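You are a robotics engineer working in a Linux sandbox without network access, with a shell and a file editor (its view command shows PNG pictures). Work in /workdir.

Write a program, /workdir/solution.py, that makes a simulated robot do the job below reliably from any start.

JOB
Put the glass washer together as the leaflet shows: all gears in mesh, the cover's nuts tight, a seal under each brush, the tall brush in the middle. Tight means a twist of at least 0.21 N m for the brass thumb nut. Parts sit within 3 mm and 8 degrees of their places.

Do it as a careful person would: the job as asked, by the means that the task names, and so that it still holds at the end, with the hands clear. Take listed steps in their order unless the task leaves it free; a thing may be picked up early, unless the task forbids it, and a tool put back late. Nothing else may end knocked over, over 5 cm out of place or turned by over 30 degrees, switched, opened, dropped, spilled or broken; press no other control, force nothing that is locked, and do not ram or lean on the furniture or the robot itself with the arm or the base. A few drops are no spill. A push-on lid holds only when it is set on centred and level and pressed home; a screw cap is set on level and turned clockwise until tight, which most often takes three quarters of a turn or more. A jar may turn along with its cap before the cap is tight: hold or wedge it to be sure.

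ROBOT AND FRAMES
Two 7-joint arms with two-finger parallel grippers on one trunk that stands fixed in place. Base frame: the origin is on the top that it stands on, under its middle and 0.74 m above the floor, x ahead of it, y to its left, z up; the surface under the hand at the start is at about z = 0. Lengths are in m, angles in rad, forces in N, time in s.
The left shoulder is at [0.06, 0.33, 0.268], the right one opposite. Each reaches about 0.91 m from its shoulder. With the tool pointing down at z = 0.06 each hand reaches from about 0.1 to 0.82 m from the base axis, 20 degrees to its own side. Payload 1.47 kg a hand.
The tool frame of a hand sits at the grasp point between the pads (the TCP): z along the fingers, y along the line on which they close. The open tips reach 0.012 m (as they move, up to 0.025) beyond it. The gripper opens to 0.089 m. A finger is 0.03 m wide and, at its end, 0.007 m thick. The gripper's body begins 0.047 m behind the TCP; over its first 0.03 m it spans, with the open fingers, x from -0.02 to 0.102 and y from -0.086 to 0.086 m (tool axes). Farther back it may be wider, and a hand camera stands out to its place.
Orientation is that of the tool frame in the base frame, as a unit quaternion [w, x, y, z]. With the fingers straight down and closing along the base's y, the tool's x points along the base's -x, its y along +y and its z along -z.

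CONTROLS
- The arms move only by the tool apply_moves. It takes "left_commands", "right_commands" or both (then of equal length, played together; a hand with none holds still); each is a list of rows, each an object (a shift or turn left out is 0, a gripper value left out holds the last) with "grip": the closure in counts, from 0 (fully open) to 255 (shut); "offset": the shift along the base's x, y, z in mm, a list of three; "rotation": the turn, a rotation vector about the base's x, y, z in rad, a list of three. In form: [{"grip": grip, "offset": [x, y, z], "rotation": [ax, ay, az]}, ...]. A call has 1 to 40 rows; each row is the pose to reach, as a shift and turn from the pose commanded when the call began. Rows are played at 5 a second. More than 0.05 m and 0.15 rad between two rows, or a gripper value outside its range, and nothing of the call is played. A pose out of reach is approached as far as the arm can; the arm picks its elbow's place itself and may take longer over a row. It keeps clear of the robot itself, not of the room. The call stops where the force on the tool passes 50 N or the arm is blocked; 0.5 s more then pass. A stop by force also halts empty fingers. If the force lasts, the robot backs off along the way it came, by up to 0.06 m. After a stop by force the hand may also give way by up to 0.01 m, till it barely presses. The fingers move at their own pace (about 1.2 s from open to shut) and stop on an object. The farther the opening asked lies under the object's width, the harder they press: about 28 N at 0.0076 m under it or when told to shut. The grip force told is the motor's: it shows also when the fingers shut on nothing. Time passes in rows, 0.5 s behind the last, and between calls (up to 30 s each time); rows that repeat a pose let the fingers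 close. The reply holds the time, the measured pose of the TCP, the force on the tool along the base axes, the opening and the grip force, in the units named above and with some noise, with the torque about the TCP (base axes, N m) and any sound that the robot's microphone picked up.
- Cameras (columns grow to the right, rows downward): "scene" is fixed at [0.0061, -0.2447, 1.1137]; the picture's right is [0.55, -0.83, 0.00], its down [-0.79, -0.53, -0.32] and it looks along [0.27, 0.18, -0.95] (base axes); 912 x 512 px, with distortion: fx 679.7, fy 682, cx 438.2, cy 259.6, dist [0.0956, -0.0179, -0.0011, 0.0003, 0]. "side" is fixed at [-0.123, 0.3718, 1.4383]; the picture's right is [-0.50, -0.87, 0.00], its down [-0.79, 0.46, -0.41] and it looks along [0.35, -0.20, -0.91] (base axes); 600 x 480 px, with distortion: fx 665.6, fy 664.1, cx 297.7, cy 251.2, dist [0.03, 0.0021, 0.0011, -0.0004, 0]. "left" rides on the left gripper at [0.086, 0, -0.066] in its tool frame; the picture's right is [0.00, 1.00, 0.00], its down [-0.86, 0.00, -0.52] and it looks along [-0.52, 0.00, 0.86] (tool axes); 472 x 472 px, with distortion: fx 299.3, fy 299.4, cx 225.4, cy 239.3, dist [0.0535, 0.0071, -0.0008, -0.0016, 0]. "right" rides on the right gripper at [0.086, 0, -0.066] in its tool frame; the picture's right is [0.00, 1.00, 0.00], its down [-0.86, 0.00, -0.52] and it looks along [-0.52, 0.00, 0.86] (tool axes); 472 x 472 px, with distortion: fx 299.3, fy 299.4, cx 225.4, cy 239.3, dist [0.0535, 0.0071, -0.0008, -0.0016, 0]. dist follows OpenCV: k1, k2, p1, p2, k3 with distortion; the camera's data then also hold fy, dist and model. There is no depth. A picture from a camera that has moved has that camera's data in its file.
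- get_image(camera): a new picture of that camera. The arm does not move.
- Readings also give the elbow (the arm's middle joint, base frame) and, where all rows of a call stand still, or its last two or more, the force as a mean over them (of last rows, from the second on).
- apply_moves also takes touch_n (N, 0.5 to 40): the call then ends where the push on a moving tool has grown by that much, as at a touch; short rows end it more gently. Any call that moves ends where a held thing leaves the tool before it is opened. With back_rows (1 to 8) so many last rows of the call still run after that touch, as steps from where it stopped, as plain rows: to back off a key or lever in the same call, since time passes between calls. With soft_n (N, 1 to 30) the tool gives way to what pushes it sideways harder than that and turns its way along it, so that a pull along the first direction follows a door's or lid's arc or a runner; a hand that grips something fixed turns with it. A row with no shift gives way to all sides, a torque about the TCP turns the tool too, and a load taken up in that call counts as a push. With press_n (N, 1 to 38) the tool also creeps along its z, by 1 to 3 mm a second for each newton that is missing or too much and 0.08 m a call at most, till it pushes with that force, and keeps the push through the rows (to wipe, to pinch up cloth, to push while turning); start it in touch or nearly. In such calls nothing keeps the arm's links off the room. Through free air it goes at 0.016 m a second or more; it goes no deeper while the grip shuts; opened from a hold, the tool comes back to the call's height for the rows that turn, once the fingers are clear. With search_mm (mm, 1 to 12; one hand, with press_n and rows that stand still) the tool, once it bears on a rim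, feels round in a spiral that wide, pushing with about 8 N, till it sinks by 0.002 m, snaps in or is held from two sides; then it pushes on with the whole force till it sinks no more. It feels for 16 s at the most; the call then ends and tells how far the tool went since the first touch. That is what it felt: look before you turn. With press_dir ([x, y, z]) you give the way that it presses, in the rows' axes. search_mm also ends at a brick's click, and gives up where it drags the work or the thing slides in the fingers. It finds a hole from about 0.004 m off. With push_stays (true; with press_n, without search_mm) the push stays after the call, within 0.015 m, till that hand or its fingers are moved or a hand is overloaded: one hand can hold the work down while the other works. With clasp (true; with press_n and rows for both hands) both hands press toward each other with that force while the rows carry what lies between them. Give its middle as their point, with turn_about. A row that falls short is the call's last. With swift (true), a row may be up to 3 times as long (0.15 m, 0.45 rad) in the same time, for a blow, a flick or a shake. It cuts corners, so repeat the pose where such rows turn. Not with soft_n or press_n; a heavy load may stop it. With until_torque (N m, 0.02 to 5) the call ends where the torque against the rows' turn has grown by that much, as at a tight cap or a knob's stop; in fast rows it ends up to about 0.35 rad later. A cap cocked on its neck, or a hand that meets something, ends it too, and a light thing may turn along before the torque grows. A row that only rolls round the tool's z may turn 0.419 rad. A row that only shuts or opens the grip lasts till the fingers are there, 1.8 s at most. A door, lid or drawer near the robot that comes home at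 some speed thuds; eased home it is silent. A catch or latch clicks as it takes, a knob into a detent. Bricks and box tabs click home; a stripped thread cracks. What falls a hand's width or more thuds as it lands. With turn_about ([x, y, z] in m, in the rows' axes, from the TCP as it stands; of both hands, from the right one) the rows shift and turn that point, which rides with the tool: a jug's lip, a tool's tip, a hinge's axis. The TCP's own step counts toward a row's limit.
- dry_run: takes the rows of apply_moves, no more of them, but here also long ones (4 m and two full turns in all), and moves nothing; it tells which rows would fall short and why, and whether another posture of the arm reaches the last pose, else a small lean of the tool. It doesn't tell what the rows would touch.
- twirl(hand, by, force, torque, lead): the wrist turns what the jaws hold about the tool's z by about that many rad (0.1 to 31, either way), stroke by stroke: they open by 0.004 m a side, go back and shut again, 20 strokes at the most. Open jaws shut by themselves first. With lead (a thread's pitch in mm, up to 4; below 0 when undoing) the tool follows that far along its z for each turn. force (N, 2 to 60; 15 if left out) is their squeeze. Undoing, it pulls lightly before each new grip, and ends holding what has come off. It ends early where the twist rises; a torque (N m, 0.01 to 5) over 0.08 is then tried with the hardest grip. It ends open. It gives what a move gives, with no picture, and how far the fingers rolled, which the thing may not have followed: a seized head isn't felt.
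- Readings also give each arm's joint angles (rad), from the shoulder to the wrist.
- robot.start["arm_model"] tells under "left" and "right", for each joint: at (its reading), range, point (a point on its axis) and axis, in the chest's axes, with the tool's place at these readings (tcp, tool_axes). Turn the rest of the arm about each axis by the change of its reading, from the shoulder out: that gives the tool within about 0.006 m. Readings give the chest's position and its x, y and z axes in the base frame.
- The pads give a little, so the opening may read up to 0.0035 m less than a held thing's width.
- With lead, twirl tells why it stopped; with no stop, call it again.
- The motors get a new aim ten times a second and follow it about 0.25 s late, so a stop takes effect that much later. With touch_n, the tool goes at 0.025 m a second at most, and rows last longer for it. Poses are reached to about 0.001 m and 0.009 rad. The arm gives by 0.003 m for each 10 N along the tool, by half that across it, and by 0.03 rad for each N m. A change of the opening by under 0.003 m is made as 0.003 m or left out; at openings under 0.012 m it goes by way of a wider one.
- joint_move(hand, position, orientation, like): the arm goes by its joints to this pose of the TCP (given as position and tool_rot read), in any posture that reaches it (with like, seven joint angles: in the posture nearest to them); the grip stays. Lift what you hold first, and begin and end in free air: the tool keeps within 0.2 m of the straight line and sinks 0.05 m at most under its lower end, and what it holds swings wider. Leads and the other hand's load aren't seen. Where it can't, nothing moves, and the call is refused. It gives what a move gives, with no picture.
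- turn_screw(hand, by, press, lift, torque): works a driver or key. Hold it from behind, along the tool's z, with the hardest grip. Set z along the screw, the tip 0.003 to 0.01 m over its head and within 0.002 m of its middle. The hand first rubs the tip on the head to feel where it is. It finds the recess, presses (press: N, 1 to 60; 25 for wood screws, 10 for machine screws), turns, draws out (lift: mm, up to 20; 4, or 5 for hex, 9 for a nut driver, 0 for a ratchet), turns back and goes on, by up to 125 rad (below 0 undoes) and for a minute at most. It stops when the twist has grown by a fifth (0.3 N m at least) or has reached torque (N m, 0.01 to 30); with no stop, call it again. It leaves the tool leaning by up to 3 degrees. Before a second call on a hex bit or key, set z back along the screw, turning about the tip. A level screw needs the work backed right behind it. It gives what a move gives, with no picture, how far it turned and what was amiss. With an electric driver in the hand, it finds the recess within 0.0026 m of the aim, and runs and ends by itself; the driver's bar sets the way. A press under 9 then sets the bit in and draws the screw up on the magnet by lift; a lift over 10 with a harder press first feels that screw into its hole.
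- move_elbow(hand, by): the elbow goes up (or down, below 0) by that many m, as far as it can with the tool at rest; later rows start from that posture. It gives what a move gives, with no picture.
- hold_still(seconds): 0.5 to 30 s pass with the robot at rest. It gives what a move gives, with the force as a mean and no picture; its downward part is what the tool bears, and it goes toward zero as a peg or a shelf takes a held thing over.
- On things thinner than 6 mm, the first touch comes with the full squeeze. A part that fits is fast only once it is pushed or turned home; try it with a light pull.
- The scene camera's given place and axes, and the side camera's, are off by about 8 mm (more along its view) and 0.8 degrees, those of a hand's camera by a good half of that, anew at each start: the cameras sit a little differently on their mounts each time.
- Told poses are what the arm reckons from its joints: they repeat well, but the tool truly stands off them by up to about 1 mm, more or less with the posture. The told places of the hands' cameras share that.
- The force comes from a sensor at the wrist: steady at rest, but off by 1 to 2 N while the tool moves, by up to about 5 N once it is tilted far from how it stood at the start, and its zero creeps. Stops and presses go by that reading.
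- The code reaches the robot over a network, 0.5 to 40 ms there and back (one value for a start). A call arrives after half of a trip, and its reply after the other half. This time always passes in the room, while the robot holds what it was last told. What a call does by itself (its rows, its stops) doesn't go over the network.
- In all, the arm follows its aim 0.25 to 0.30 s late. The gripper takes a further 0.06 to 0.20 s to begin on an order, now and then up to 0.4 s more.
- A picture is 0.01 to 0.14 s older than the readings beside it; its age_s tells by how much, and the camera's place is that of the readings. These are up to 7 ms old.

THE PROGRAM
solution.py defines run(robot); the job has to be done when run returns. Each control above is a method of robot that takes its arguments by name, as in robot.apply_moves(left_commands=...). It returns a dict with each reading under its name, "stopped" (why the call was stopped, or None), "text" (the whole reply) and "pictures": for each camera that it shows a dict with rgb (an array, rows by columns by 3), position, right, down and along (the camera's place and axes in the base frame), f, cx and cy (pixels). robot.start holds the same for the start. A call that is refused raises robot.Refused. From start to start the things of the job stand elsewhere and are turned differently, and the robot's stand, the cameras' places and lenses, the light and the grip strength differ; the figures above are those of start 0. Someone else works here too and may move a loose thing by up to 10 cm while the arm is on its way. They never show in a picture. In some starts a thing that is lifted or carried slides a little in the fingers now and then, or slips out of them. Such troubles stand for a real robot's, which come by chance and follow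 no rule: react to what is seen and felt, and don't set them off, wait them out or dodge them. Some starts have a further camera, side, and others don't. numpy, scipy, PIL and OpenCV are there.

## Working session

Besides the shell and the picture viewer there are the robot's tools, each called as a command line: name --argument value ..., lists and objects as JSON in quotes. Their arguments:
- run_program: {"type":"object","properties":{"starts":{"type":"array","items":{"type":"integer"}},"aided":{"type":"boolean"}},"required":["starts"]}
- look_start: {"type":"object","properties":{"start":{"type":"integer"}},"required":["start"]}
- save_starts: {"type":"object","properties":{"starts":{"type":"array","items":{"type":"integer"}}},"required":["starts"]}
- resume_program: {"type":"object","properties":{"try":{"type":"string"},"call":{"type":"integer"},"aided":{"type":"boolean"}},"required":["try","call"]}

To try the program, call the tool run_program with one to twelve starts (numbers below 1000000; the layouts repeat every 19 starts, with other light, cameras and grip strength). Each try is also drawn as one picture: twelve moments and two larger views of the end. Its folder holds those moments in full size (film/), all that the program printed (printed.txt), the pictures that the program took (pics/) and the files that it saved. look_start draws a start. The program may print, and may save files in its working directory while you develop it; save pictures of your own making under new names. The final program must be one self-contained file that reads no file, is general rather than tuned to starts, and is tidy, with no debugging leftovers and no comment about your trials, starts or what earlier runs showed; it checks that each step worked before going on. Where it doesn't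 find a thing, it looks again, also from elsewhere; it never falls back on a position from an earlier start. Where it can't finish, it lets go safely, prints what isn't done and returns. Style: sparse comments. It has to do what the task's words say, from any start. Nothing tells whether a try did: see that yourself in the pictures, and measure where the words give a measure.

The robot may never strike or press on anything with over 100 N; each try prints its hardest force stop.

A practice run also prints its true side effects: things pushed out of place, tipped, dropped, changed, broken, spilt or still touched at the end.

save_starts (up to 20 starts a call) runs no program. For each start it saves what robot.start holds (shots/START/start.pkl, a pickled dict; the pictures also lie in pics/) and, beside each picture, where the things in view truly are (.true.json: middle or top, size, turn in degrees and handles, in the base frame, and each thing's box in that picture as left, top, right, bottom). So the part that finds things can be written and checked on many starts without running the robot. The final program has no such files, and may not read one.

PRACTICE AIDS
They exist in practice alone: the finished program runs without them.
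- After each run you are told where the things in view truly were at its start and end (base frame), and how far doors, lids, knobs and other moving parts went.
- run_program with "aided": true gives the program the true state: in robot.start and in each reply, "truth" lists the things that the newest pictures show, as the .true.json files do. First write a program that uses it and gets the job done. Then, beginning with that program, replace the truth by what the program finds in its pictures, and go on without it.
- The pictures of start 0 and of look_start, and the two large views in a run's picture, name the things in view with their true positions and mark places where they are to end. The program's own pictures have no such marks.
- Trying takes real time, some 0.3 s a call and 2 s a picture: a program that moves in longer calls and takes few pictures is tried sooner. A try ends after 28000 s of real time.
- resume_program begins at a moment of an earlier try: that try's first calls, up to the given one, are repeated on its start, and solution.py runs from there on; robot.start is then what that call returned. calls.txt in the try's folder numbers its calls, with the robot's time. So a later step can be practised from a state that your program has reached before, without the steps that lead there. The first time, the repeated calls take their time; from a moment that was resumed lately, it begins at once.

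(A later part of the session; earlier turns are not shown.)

```bash
cd /workdir; wc -l src/*.py; cat src/a_shapes.py
```

```text
  242 src/a_shapes.py
  240 src/b_vision.py
  141 src/c_find.py
   78 src/d_bench.py
  244 src/e_arm.py
  503 src/f_job.py
   43 src/z_debug.py
 1491 total
"""Puts the glass washer together. Lengths are in mm, headings and leans in degrees."""
from dataclasses import dataclass
from itertools import product

import cv2
import numpy as np
from scipy.spatial.transform import Rotation

inverse = np.linalg.inv
UP = np.array([0.0, 0.0, 1.0])


class Trouble(Exception):
    """A step did not work."""


class Refusal(Trouble):
    """The robot would not begin a move."""


# ---------------------------------------------------------------- geometry

def length(vectors):
    return np.linalg.norm(vectors, axis=-1)


def wrap(angle, period=360):
    return (angle + period / 2) % period - period / 2


def azimuth(vector):
    return np.degrees(np.arctan2(vector[1], vector[0]))


def toward(heading):
    a = np.radians(heading)
    return np.stack([np.cos(a), np.sin(a), 0 * a], -1)


def turn(vector):
    return cv2.Rodrigues(np.array(vector, float))[0]


def turn_between(start, end):
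    return Rotation.from_matrix(end[:3, :3] @ start[:3, :3].T).as_rotvec()


def frame(position=(0, 0, 0), rotation=np.eye(3)):
    pose = np.eye(4)
    pose[:3, :3], pose[:3, 3] = rotation, position
    return pose


def upright(x, y, z=0, yaw=0):
    return frame((x, y, z), turn(np.radians(yaw) * UP))


def nudge(change):
    """A small shift in mm and turn in mrad."""
    return frame(change[:3], turn(np.array(change[3:6]) / 1000))


def nudged(pose, change):
    return frame(pose[:3, 3] + change[:3], nudge(change)[:3, :3] @ pose[:3, :3])


def raised(pose, by):
    return frame(by * UP) @ pose


def at_height(pose, z):
    return raised(pose, z - pose[2, 3])


def spun(pose, by):
    return frame(pose[:3, 3], turn(np.radians(by) * UP) @ pose[:3, :3])


def carry(pose, points):
    return np.asarray(points) @ pose[:3, :3].T + pose[:3, 3]


def apart(a, b):
    return length(a[:2, 3] - b[:2, 3])


def tool_pose(position, heading, lean=0):
    """The camera sits toward the heading; a positive lean swings the fingers that way."""
    down = turn(np.radians(heading) * UP) @ np.diag([1.0, -1.0, -1.0])
    return frame(position, down @ turn([0, np.radians(lean), 0]))


def heading_of(tool):
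    return wrap(azimuth(tool[:, 1]) + 90)


# ---------------------------------------------------------------- the parts

@dataclass(eq=False)
class Piece:
    """A convex bit of a part, and how its outline stands out in a picture."""
    points: np.ndarray
    contrast: str = None
    level: float = None     # higher pieces hide lower ones
    foot: float = -np.inf   # the outline counts from this height up

    def __post_init__(self):
        if self.level is None:
            self.level = self.points[:, 2].max()


@dataclass(eq=False)
class Kind:
    name: str
    count: int
    pieces: list
    blocks: list       # the room that it takes up
    width: float = 0   # between the pads
    hold: float = 0    # height of the fingertips over its underside
    period: float = 0  # turn that maps it onto itself, 0 if it is round
    play: float = 2    # how far over its seat it may seem to stop

    def __post_init__(self):
        self.height = max(top for *_, top in self.blocks)
        self.radius = length(self.blocks[0][2:4]) + self.blocks[0][4]
        self.opening = max(self.width + 9, 34)


@dataclass(eq=False)
class Part:
    kind: Kind
    pose: np.ndarray

    @property
    def position(self):
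        return self.pose[:3, 3]


def rings(*profile, at=(0, 0), n=24):
    around = toward(np.arange(n) * 360 / n)
    return np.vstack([radius * around + (*at, z) for radius, z in profile])


def box(xs, ys, zs):
    return np.array(list(product(xs, ys, zs)), float)


def teeth(count, *flank):
    tooth = [(r, side * w, z) for r, w in flank for side in (-1, 1) for z in (2.2, 9.8)]
    tooth = np.vstack([tooth, box((flank[0][0], flank[-1][0] - .7), (-.4, .4), (0, 12))])
    return [Piece(carry(upright(0, 0, 0, k * 360 / count), tooth), 'any') for k in range(count)]


def block(radius, top, at=(0, 0), half=(0, 0)):
    """An upright box with rounded corners."""
    return (*at, *half, radius, top)


def rim(w, h, radius, top):
    return [block(radius, top, at, half) for s in (-1, 1) for at, half in (((s * w, 0), (0, h)), ((0, s * h), (w, 0)))]


def brush(name, count, height):
    pieces = [Piece(rings((23, 5), (23, height - 25)), 'fuzzy'),
              Piece(rings((11, height - 22.4), (11, height - 3), (8, height)), 'any'),
              Piece(rings((8, height)), 'any', height + .1)]
    return Kind(name, count, pieces, [block(25, height - 21), block(11, height)], 22, height - 19, play=9)


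PITCH = 40.85
PINS = [(PITCH, PITCH), (0, 0), (-PITCH, PITCH), (-PITCH, -PITCH), (PITCH, -PITCH)]
DRIVE_PIN = (89.0, PITCH)
STUDS = [(-102.85, 0), (102.85, 0)]
TRAY_TOP, FLOOR, RIM, PIN_TOP, DRIVE_PIN_TOP, STUD_TOP, SHAFT_TOP = 5, 50, 68, 80.5, 66.5, 88, 135
PLATE, BOSS, THREAD = 4.7, 20.7, 1

BASE = Kind('base', 1,
            [Piece(box((-124.6, 124.6), (-86.7, 86.7), [RIM]), 'dark'),
             Piece(box((-124.6, 124.6), (-86.7, 86.7), (0, RIM))),
             Piece(rings((2.9, DRIVE_PIN_TOP - 1.3), (1.9, DRIVE_PIN_TOP), at=DRIVE_PIN), 'glint', RIM + 1)]
            + [Piece(rings((4, PIN_TOP - 2), (2.5, PIN_TOP), at=p), 'glint') for p in PINS]
            + [Piece(rings((3, 72), (3, STUD_TOP - 1), (2, STUD_TOP), at=p), 'any', foot=74) for p in STUDS],
            [block(0, FLOOR - 10, half=(124, 86)), *rim(122, 84, 2.6, RIM)]
            + [block(4, PIN_TOP, p) for p in PINS] + [block(5, STUD_TOP, p) for p in STUDS], period=360)
PINION = Kind('pinion', 1,
              [Piece(rings((13.3, 0), (13.3, 12)), 'any'), Piece(rings((3.9, 16)), 'any'),
               *teeth(8, (12, 3.5), (19.3, 2.9), (23.3, 1))],
              [block(23, 12), block(8, 16)], 43.5, 2.5, 45)
GEAR = Kind('gear', 5,
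            [Piece(rings((23.4, 0), (23.4, 12)), 'any'), Piece(rings((7, 12), (7, 82), (4.2, 85)), 'any', foot=50),
             *teeth(12, (22, 3.9), (29.7, 2.7), (33, 1.2))],
            [block(33, 12), block(7, 85)], 14, 50, 30)
COVER = Kind('cover', 1,
             [Piece(box((-125, 125), (-87, 87), (0, PLATE)), 'any'), Piece(rings((19, BOSS)), 'any'),
              Piece(rings((7.9, BOSS + .1)), 'dark')]
             + [Piece(rings((7.9, PLATE + .1), at=p), 'dark') for p in PINS if any(p)]
             + [Piece(rings((3.9, PLATE + .1), at=p), 'dark') for p in STUDS],
             [block(0, 0, half=(125, 87)), block(19, BOSS)], 38, 6.5, 180)
NUT = Kind('nut', 2,
           [Piece(rings((13.8, 4), (13.8, 15.2)), 'any'), Piece(rings((13.8, 15.3)), 'any'),
            Piece(rings((4.15, 15.4)), 'dark')], [block(14, 15.3)], 28, 4)
SEAL = Kind('seal', 5,
            [Piece(rings((12.2, 0), (12.2, 9.9)), 'any'), Piece(rings((12.25, 10)), 'any'),
             Piece(rings((8.5, 10.1)), 'any')], [block(12.25, 10)], 24.5, 2)
SHORT_BRUSH = brush('short brush', 4, 110.7)
TALL_BRUSH = brush('tall brush', 1, 150.7)
LOOSE_KINDS = TALL_BRUSH, SHORT_BRUSH, GEAR, COVER, PINION, NUT, SEAL
SHAFT = Kind('shaft', 5, [Piece(rings((7, 95), (7, SHAFT_TOP - 3), (4.2, SHAFT_TOP)), 'any', foot=105),
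                          Piece(rings((4.2, SHAFT_TOP)), 'any', SHAFT_TOP + .1)], [block(7, SHAFT_TOP)])


def fingertip(gap):
    """How far the fingers reach beyond the TCP at this opening."""
    return np.sqrt(55 ** 2 - (gap / 2 - 9) ** 2) - 29.9


def finger_pieces(gap):
    tip, half = fingertip(gap), gap / 2

    def plate(width, ys, end):
        return np.vstack([box((-width, width), ys, (tip - 50, end - 2)), box((2 - width, width - 2), ys, [end])])

    knuckle = np.vstack([box((-10, 17), (half + 2, half + 17), [tip - 40]),
                         box((-10, 17), (half + 1, half + 50), [tip - 68]),
                         box([20], (4 + half / 3, 60), [-50])])
    one = [Piece(plate(15.07, (half + .12, half + 2), tip - .98), 'dark', 1000),
           Piece(plate(15.54, (half + 2, half + 7.07), tip - .13), 'dark', 1000),
           Piece(box((-10, 11), (half + 4, half + 13.5), (tip - 50, tip - 10.5)), None, 1001),
           Piece(knuckle, None, 1001)]
    return one + [Piece(piece.points * (1, -1, 1), piece.contrast, piece.level) for piece in one]


def hand_discs(gap):
    """The hand's underside, as x, y, z and radius in the tool frame."""
    tip, half = fingertip(gap), gap / 2
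    one = [(x, half + 3.5, tip, 3.5) for x in (-12, -6, 0, 6, 12)]
    one += [(x, half + y, tip - z, 6) for x in (-7, 7)
            for y, z in ((7, 11), (7, 25), (10, 40), (19, 48), (30, 56), (41, 64))]
    one += [(x, y, -47, 12) for x in (-12, 12) for y in (13, 40)] + [(0, 20, z, 38) for z in (-90, -140)]
    one += [(x, 0, z, 14) for x, z in ((45, -70), (64, -60), (80, -47), (92, -47), (92, -85))]
    one += [(x, 13, z, 14) for x in (-40, -58) for z in (-100, -150)] + [(0, 15, -200, 48)]
    return np.vstack([one, np.multiply(one, (1, -1, 1, 1))])
```

```bash
cd /workdir; cat src/f_job.py | sed -n 1,520p
```

```text
# ---------------------------------------------------------------- the job

TIGHT = 0.25          # N m, a fifth more than is asked
FLAT, FORK = 8, 16.5  # openings that cover a shaft's tip, and that straddle it
HEADINGS = np.arange(-180, 180, 5)


@dataclass(eq=False)
class Seat:
    """A place on the base, with the heights that a part's underside passes on its way there."""
    kind: Kind
    spot: tuple
    hover: float
    entry: float
    rest: float
    home: float
    part: Part = None
    felt: bool = False

    @property
    def pose(self):
        return upright(*self.spot, self.home)


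def leaflet(base):
    """The seats in the order of assembly."""
    deck, boss = RIM + PLATE, RIM + BOSS
    corners = sorted((p for p in PINS if any(p)), key=lambda p: carry(base.pose, (*p, 0))[1])
    low, high = deck + SEAL.height, boss + SEAL.height
    return ([Seat(PINION, DRIVE_PIN, 105, DRIVE_PIN_TOP, FLOOR, FLOOR)]
            + [Seat(GEAR, p, 110, PIN_TOP, FLOOR, FLOOR) for p in PINS]
            + [Seat(COVER, (0, 0), 155, SHAFT_TOP, RIM, RIM)]
            + [Seat(NUT, p, 115, STUD_TOP, STUD_TOP - 8.5, deck + 1.3) for p in STUDS]
            + [Seat(SEAL, p, 165, SHAFT_TOP, SHAFT_TOP - 3.5, deck if any(p) else boss) for p in PINS]
            + [Seat(SHORT_BRUSH, p, 170, SHAFT_TOP, low, low) for p in corners]
            + [Seat(TALL_BRUSH, (0, 0), low + SHORT_BRUSH.height + 15, SHAFT_TOP, high, high)])


def grasp_pose(kind, pose, heading, lean):
    tool, slant = tool_pose((0, 0, 0), heading, lean), np.sin(np.radians(lean))
    tip = fingertip(kind.width)
    on_axis = tool[:3, :3] @ (-14 * slant, 0, tip - min(kind.height - kind.hold, 30) / 2)
    tool[:3, 3] = pose[:3, 3] + (-on_axis[0], -on_axis[1], kind.hold + 14 * abs(slant) - tip * tool[2, 2])
    return tool


class Job:
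    def __init__(self, robot):
        self.bench = Bench()
        self.arms = [Arm(robot, name, self.bench) for name in ('left', 'right')]
        self.busy = None
        self.base_poses = {}  # as each arm reckons it
        self.to_do = []

    def run(self):
        for step, arm in product((self.duck, self.park), self.arms):
            self.persist(step, arm)
        self.persist(self.get_bearings)
        self.to_do = leaflet(self.bench.base)
        while self.to_do:
            self.persist(self.fit, self.to_do[0])
            self.to_do.pop(0)

    def persist(self, step, *arguments):
        for attempt in range(7):
            try:
                if attempt and self.to_do:
                    self.recover()
                return step(*arguments)
            except Trouble as trouble:
                print(f'Setback: {trouble}')
        raise Trouble('too many setbacks')

    def fit(self, seat):
        if not seat.part:
            self.put_on(seat)
        if seat.kind is NUT:
            self.tighten(seat)
        if seat.kind is SEAL:
            self.push_home(seat)

    # ---- getting about

    def duck(self, arm):
        """Takes the hand down from under the shelf, and the elbow in."""
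        goal = spun(arm.aim, -10 * arm.side * arm.joints[6])
        goal[:3, 3] = np.clip(goal[:3, 3], (330, -370, 215), (430, 370, 215))
        free = np.arange(7) != 2
        arm.swing(arm.solve(arm.joints[None] * np.where(free, 1, .5), goal[None], 12, free)[0][0], goal)

    def park(self, arm):
        y = max(330, arm.side * self.bench.base.position[1] + 340) if self.bench.base else 330
        arm.travel(tool_pose((390, arm.side * min(y, self.bench.extent(arm.side) - 130), 230), 0))

    def use(self, arm):
        if self.busy not in (None, arm):
            self.park(self.busy)
        self.busy = arm
        if arm in self.base_poses:
            self.bench.base.pose = self.base_poses[arm]
        return arm

    def nearer_arm(self, position):
        return self.arms[int(position[1] < 0)]

    def easiest(self, arm, tools, discs, rise=0, without=None):
        """The cheapest of some tool poses: its cost and index."""
        tools = np.array(tools)
        costs = self.bench.crowding(tools, discs, 7, without)
        short = [group[costs[group].argmin()] for group in np.array_split(np.arange(len(tools)), min(len(tools), 12))]
        costs = costs[short] + arm.postures(tools[short], [rise])[1]
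        return costs.min(), short[costs.argmin()]

    # ---- looking

    def overview(self, y, x=360, lean=25):
        arm = self.use(self.nearer_arm((x, y)))
        arm.travel(tool_pose((x, y, 275 + lean), 0, lean), WIDE)
        view = arm.look()
        if arm.mount is MOUNT:
            view.mount = arm.mount = calibrate([view])[0]
        return view

    def get_bearings(self):
        bench, stations = self.bench, (320, 110, -320, -110)
        views = [self.overview(y) for y in stations]
        bench.trays = find_trays(views)
        found = find(BASE, views, [], 0) or find(BASE, [self.overview(y, 440) for y in stations], [], 0)
        if not found:
            raise Trouble('the base is not in sight')
        bench.base, self.base_poses = found[0], {}
        close_views = [view for arm in self.arms[::-1] for view in self.circle_base(self.use(arm))]
        skew = wrap(sum(arm.side * azimuth(pose[:, 0]) for arm, pose in self.base_poses.items()))
        if abs(skew) > 2 or apart(*self.base_poses.values()) > 6:
            raise Trouble('the two cameras disagree about the base')
        self.base_poses = {arm: spun(pose, -arm.side * skew / 2) for arm, pose in self.base_poses.items()}
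        for view in views:
            view.mount = self.nearer_arm(view.tool[:3, 3]).mount
        self.survey(views + close_views)
        covers = [part for part in bench.loose if part.kind is COVER]
        if not covers:
            raise Trouble('the cover is not in sight')
        bench.mark_leaflet(covers[0])

    def circle_base(self, arm):
        base, views = self.bench.base, []
        for turned, lean, gap in ((130, 0, WIDE), (45, 20, 70), (-45, 20, 50), (-130, 0, 30)):
            heading = azimuth(base.position - arm.shoulder) + turned
            arm.travel(tool_pose(base.position + 220 * UP - 15 * toward(heading), heading, lean), gap)
            views.append(arm.look())
            base.pose, share = measure(views[-1], base, [], 8)
            if share < .5:
                raise Trouble('the base is not where it was')
        ends = carry(base.pose, np.multiply((*DRIVE_PIN, DRIVE_PIN_TOP), [(1, 1, 1), (-1, -1, 1)]))
        glints = sum(sample(cv2.dilate(cv2.morphologyEx(view.channels['glint'], cv2.MORPH_TOPHAT, np.ones((15, 15))),
                                       np.ones((7, 7))), view.project(ends)) for view in views)
        base.pose = spun(base.pose, 180 * glints.argmax())
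        arm.mount, base.pose = calibrate(views, base)
        self.base_poses[arm] = base.pose
        for view in views:
            view.mount = arm.mount
        return views

    def take_stock(self, views):
        """Strikes off the loose parts that are gone, and looks for those that are missing."""
        bench = self.bench
        for part in list(bench.loose):
            others = [other for other in bench.parts() if other is not part]
            _, share, shown = sighting(part, views[-1:], [views[-1].layers(others)], others, 4)
            if shown > .9 and share < .45:
                bench.loose.remove(part)
        on_washer = [(kind, bench.landmark()[1]) for kind in (GEAR, PINION, NUT, SEAL) if self.to_do]
        for kind, z in [(kind, TRAY_TOP - 1) for kind in LOOSE_KINDS] + on_washer:
            if bench.missing(kind):
                bench.loose += find(kind, views, bench.parts(), z, bench.support)[:bench.missing(kind)]

    def survey(self, views=(), near=None):
        """Looks from more and more places, till all parts are found."""
        bench, views = self.bench, list(views)
        across = np.linspace(bench.extent(1) - 190, 190 - bench.extent(-1), 6)
        stations = [(y, x, lean) for x, lean in ((290, 0), (360, 25), (470, 25)) for y in across]
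        if near is not None:
            stations.sort(key=lambda s: np.hypot(s[0] - near[1], s[1] + 4 * s[2] - 90 - near[0]))
        if views:
            self.take_stock(views)
        for station in stations:
            if views and not any(map(bench.missing, LOOSE_KINDS)):
                break
            views.append(self.overview(*station))
            self.take_stock(views[-3:])

    def track_washer(self):
        """Finds the washer again if it has been moved."""
        bench = self.bench
        x, y, _ = bench.base.position
        for aside in (0, -100, 100):
            view, (landmark, _) = self.overview(y + aside, x + 20, 10), bench.landmark()
            if measure(view, landmark, bench.parts(), 1.5)[1] > .55:
                return
            for found in find(landmark.kind, [view], bench.loose, landmark.position[2]):
                change = spun(found.pose, 180 * (found.pose[:, 0] @ landmark.pose[:, 0] < 0)) @ inverse(landmark.pose)
                self.base_poses = {arm: change @ pose for arm, pose in self.base_poses.items()}
                return

    def sight_seat(self, view, seat, load):
        """Where a seat is; a bare shaft has some play in the cover."""
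        bench, place = self.bench, self.bench.base.pose @ seat.pose
        others = [part for part in bench.assembly() if part.kind is not GEAR or apart(part.pose, place) > 9]
        others += bench.loose + [Part(load.kind, view.tool @ load.pose)]
        if seat.kind in (PINION, GEAR, NUT, SEAL) and measure(view, bench.landmark()[0], others, 1.5)[1] < .45:
            raise Trouble('the washer is not where it was')
        if seat.kind is SEAL:
            pose, share = measure(view, Part(SHAFT, at_height(place, 0)), others, 2)
            if share > .5 and apart(pose, place) < 2.2:
                return at_height(pose, seat.home)
        return place

    # ---- handling

    def plan_grasp(self, arm, part, seat):
        """The cost, heading and lean of the best way to take a part to a seat."""
        kind, plans = part.kind, []
        discs, goal = hand_discs(kind.opening), self.bench.base.pose @ seat.pose
        headings = azimuth(part.pose[:, 0]) + {PINION: HEADINGS[::9] + 22.5, COVER: HEADINGS[::18]}.get(kind, HEADINGS)
        for lean in (0, -15, 15, -30, 30, 40):
            penalty = abs(lean) / (8 if kind.height > 50 else 1)
            if plans and min(plans)[0] < penalty + 2:
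                break
            there, best = self.easiest(arm, [grasp_pose(kind, part.pose, h, lean) for h in headings], discs,
                                       seat.hover, part)
            here, _ = self.easiest(arm, [grasp_pose(kind, goal, h, lean) for h in HEADINGS],
                                   hand_discs(kind.width + 8), seat.hover - seat.home)
            plans.append((there + here + penalty, headings[best] - azimuth(part.pose[:, 0]), lean))
        return min(plans)

    def choose(self, seat, parts):
        """The heading, lean and arm for the part that is easiest to take, and that part; None if all are hemmed in."""
        options = []
        for across, part in product((1, -1), sorted(parts, key=lambda p: p.position[1])):
            if all(cost > (8 if across > 0 else 35) for cost, *_ in options):
                arm = self.nearer_arm(across * part.position)
                options.append((*self.plan_grasp(arm, part, seat), arm, part))
        cost, *choice = min(options, key=lambda option: option[0])
        return choice if cost < 50 else None

    def fetch(self, seat):
        """Takes up a part for the seat, after standing elsewhere what is in the way."""
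        for _ in range(3):
            parts = [part for part in self.bench.loose if part.kind is seat.kind]
            if not parts:
                raise Trouble(f'no {seat.kind.name} is in sight')
            choice = self.choose(seat, parts)
            if choice:
                return self.take(*choice)
            nearest = sorted((part for part in self.bench.loose if part.kind.height > 50 and part not in parts),
                             key=lambda part: apart(part.pose, parts[0].pose) - part.kind.height / 2)[:1]
            choice = nearest and self.choose(next(s for s in self.to_do if s.kind is nearest[0].kind), nearest)
            if not choice:
                break
            self.take(*choice)
            self.let_go()
        raise Trouble(f'no {seat.kind.name} is within reach')

    def take(self, turned, lean, arm, part):
        bench, kind = self.bench, part.kind

        def grasp():
            return grasp_pose(kind, part.pose, azimuth(part.pose[:, 0]) + turned, lean)

        above = kind.height - kind.hold + 30
        self.use(arm).travel(raised(grasp(), above), kind.opening, above)
        view = arm.look()
        part.pose, share = max((measure(view, part, bench.parts(), slack) for slack in (6, 18)), key=lambda m: m[1])
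        bench.loose.remove(part)
        if share < .5:
            raise Trouble(f'the {kind.name} is not where it was seen')
        arm.settle(raised(grasp(), above - 5), (0, 0, 20))
        if arm.lower(grasp()[2, 3], 5, 5) > grasp()[2, 3] + 2.5:
            raise Trouble(f'the fingers met something at the {kind.name}')
        if kind in (SHORT_BRUSH, TALL_BRUSH):
            bench.pegs.append(part.pose)
        self.lift(arm, part)
        return arm

    def lift(self, arm, part):
        for gap in (20, 21, 18, 21, 18) if part.kind is SEAL else (0,):
            if part.kind is SEAL and arm.gap < 19:
                arm.grip(SEAL.opening)
            if arm.squeeze < 1.2:
                arm.grip(gap)
        if abs(arm.gap - part.kind.width) > 7.5 or arm.squeeze < 1.2:
            raise Trouble(f'the fingers missed the {part.kind.name}')
        arm.load = Part(part.kind, inverse(arm.pose) @ part.pose)
        arm.load.pose[1, 3] = 0
        arm.rise(70, step=12)

    def check_load(self, arm, view):
        load = arm.load
        lever = max(length(load.position) - 15, load.kind.radius)
        pose, share = measure_held(view, load, 3, (0, 6, 3000 / lever), (.05, 9, 3))
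        for slide in np.arange(3, load.kind.height - load.kind.hold, 7):
            if share < .8:
                other = measure_held(view, load, slide, (5, 6, 8000 / lever), (3, 15, 200))
                pose, share = other if other[1] > share + .12 else (pose, share)
        if share < .5:
            raise Trouble(f'the {load.kind.name} is not in the hand as it should be')
        load.pose = pose

    def insert(self, arm, seat):
        """Brings the load down on its pin, stud or shaft till it rests; gives its pose at home."""
        kind, place = seat.kind, self.bench.base.pose @ seat.pose

        def goal(spin, z):
            return at_height(spun(place, spin), z) @ inverse(arm.load.pose)

        def press():
            beyond = 0 if kind is SEAL else 7  # a seal would tip between the pads
            return arm.lower(goal(spin, seat.rest - beyond)[2, 3], 11) - goal(spin, 0)[2, 3]

        spins = (0, 180) if kind is COVER else HEADINGS
        spin = spins[self.easiest(arm, [goal(s, seat.home) for s in spins], hand_discs(arm.gap + 8),
                                  seat.hover - seat.home)[1]]
        arm.travel(goal(spin, seat.hover), dip=seat.hover - seat.home)
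        for _ in range(3):
            view = arm.look()
            self.check_load(arm, view)
            place = self.sight_seat(view, seat, arm.load)
            arm.settle(goal(spin, seat.entry + 7), arm.load.position)
            z = press()
            if z > seat.entry - 4.5 and kind is not SEAL:
                arm.feel_for_hole()
                z = press()
            for wiggle in (7, -14):
                if kind is GEAR and seat.rest + 6 < z < seat.rest + 18:
                    arm.line(spun(raised(arm.aim, 2), wiggle))
                    z = press()
            if seat.rest - 4 < z < seat.rest + kind.play:
                return spun(place, spin)
            arm.rise(seat.hover - z, step=10)
        raise Trouble(f'the {kind.name} does not go on')

    def put_on(self, seat):
        arm, kind = self.fetch(seat), seat.kind
        place = self.insert(arm, seat)
        arm.load = None
        arm.grip(kind.width + 8)
        seat.part = Part(kind, inverse(self.bench.base.pose) @ place)
        self.bench.fitted.append(seat.part)
        arm.rise(max(kind.height, seat.entry - seat.rest + 7) - kind.hold + 10, step=15)

    def reach_over(self, seat, gap):
        """Brings a hand over a nut or seal; gives the height at which its fingertips would have that home."""
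        arm, top = self.busy, seat.kind.height + fingertip(gap)
        over = at_height(self.bench.base.pose @ seat.part.pose, seat.entry + top + 3)
        if apart(arm.aim, over) < 4 and arm.aim[2, 2] < -.997 and arm.aim[2, 3] > seat.rest + top:
            arm.settle(tool_pose(over[:3, 3], heading_of(arm.aim)), (0, 0, 20))
        else:
            tools = [tool_pose(over[:3, 3], heading) for heading in HEADINGS]
            lows = [at_height(tool, seat.home + top) for tool in tools]
            _, best, arm = min(((*self.easiest(one, lows, hand_discs(36), 60), one) for one in self.arms),
                               key=lambda option: option[0] - 3 * (option[2] is self.busy))
            self.use(arm).travel(tools[best], dip=seat.entry - seat.home)
        arm.grip(gap)
        return arm, seat.home + top

    def strike_off(self, seat):
        self.bench.fitted.remove(seat.part)
        seat.part, seat.felt = None, False

    def check_height(self, seat, excess):
        if excess < -3:
            self.strike_off(seat)
            raise Trouble(f'the {seat.kind.name} is not on its seat')
        return excess

    def push_home(self, seat):
        """Presses a seal level and flush with the shaft's tip, then slides it down with forked fingers."""
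        arm, home = self.reach_over(seat, FLAT)
        over, at_rest, flush = arm.aim, arm.wrench, seat.entry + fingertip(FLAT)
        for force in range(14, 39, 6):
            arm.bear_down(flush + 1, force, 3, at_rest)
            if arm.pose[2, 3] > flush + 5:  # a cocked seal comes level when its top is drawn toward the high side
                arm.line(frame(2 * toward(azimuth((arm.wrench - at_rest)[3:]) + 90)) @ arm.aim)
        stuck = arm.pose[2, 3] > flush + 5
        seat.felt |= (arm.wrench - at_rest)[2] > 2.5
        arm.line(over, 10)
        if not seat.felt:
            self.strike_off(seat)
            raise Trouble('the seal fell off its shaft')
        if stuck:
            self.strike_off(seat)
            arm.grip(SEAL.opening)
            arm.lower(flush - 3, 5)
            self.lift(arm, Part(SEAL, upright(*over[:2, 3], seat.entry - 5)))
            raise Trouble('the seal is cocked')
        arm.grip(FORK)
        arm.bear_down(home + 1, 36, 10, at_rest)
        arm.bear_down(home - 4, 18, 3, at_rest)
        excess = arm.pose[2, 3] - home
        arm.line(over, 15)
        if self.check_height(seat, excess) > 1.5:
            raise Trouble('the seal does not go home')

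    def stroke(self, arm, lowest):
        """How far the hand may roll to either side of where it is."""
        ends = []
        for way in (1, -1):
            joints, costs = arm.joints[None], []
            for angle in range(0, 131, 10):
                tool = spun(arm.aim, way * angle)
                joints = arm.solve(joints, tool[None], 2)[0]
                costs.append(arm.strain(joints)[0] + self.bench.crowding(at_height(tool, lowest)[None], hand_discs(36), 5)[0])
            ends.append(way * 10 * (np.cumprod(np.array(costs) < costs[0] + 3).sum() - 1))
        return ends

    def screw_down(self, arm, lowest):
        """Turns the nut between the fingers clockwise, stroke by stroke; tells whether it got tight."""
        def roll(by, sink=0, **options):
            shares = np.linspace(0, 1, int(abs(by) / 22) + 2)[1:]
            return arm.follow([raised(spun(arm.aim, by * s), -sink * s) for s in shares], **options)

        middle = heading_of(arm.aim)
        first, last = self.stroke(arm, lowest)
        for _ in range(25):
            roll(first - wrap(heading_of(arm.aim) - middle))
            at_rest = arm.wrench[5]
            arm.grip(0)
            if abs(arm.gap - NUT.width) > 3.5:
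                raise Trouble('the fingers missed the nut')
            if roll(last - first, min(THREAD * (first - last) / 360, arm.aim[2, 3] - lowest), until_torque=.15):
                for _ in range(15):
                    stopped = roll(-3, until_torque=max(TIGHT + .05 + at_rest - arm.wrench[5], .08))
                    if stopped or arm.wrench[5] - at_rest > TIGHT:
                        return True
            arm.grip(NUT.width + 8)
        return False

    def feel_nut(self, seat):
        """How far above home a nut is."""
        arm, home = self.reach_over(seat, FORK)
        excess = arm.lower(home - 5, 4, 5) - home
        arm.rise(4)
        return self.check_height(seat, excess)

    def tighten(self, seat):
        excess = self.feel_nut(seat)
        arm, lowest = self.busy, seat.home + NUT.hold + fingertip(NUT.width)
        arm.grip(NUT.width + 8)
        arm.lower(lowest + excess, 5, 5)
        tight = self.screw_down(arm, lowest)
        arm.grip(NUT.width + 8)
        arm.rise(25, step=15)
        if self.feel_nut(seat) > 1.5 or not tight:
            raise Trouble('the nut does not get tight')
        arm.rise(16)

    # ---- setbacks

    def set_down(self, arm):
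        bench, load = self.bench, arm.load
        if load.kind is COVER:
            place, spins = bench.cover_place, (0, 180)
        else:
            place, spins = bench.free_place(upright(380, arm.side * 250)), HEADINGS
        tools = [spun(place, spin) @ inverse(load.pose) for spin in spins]
        tool = tools[self.easiest(arm, tools, arm.discs(), 40)[1]]
        arm.travel(raised(tool, 40), dip=40)
        arm.lower(tool[2, 3] - 10, 5)
        bench.loose.append(Part(load.kind, tool @ load.pose))

    def let_go(self):
        arm = self.busy
        if arm.load and arm.gap > 5 and arm.squeeze > .8:
            self.set_down(arm)
        arm.load = None
        if arm.squeeze > .8:
            arm.grip(min(arm.gap + 10, WIDE))
        arm.rise(np.clip(210 - arm.aim[2, 3], 15, 110), step=20)

    def recover(self):
        near = self.busy.pose[:3, 3]
        self.let_go()
        self.track_washer()
        self.survey(near=near)

    def stand_clear(self):
        if self.busy:
            self.let_go()
            self.park(self.busy)


def run(robot):
    job = Job(robot)
    try:
        job.run()
    except Trouble:
        print('Not done:', ', '.join(seat.kind.name for seat in job.to_do) or 'any of the assembly')
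    try:
        job.stand_clear()
    except Trouble as trouble:
        print(f'The hands are not clear: {trouble}')
```

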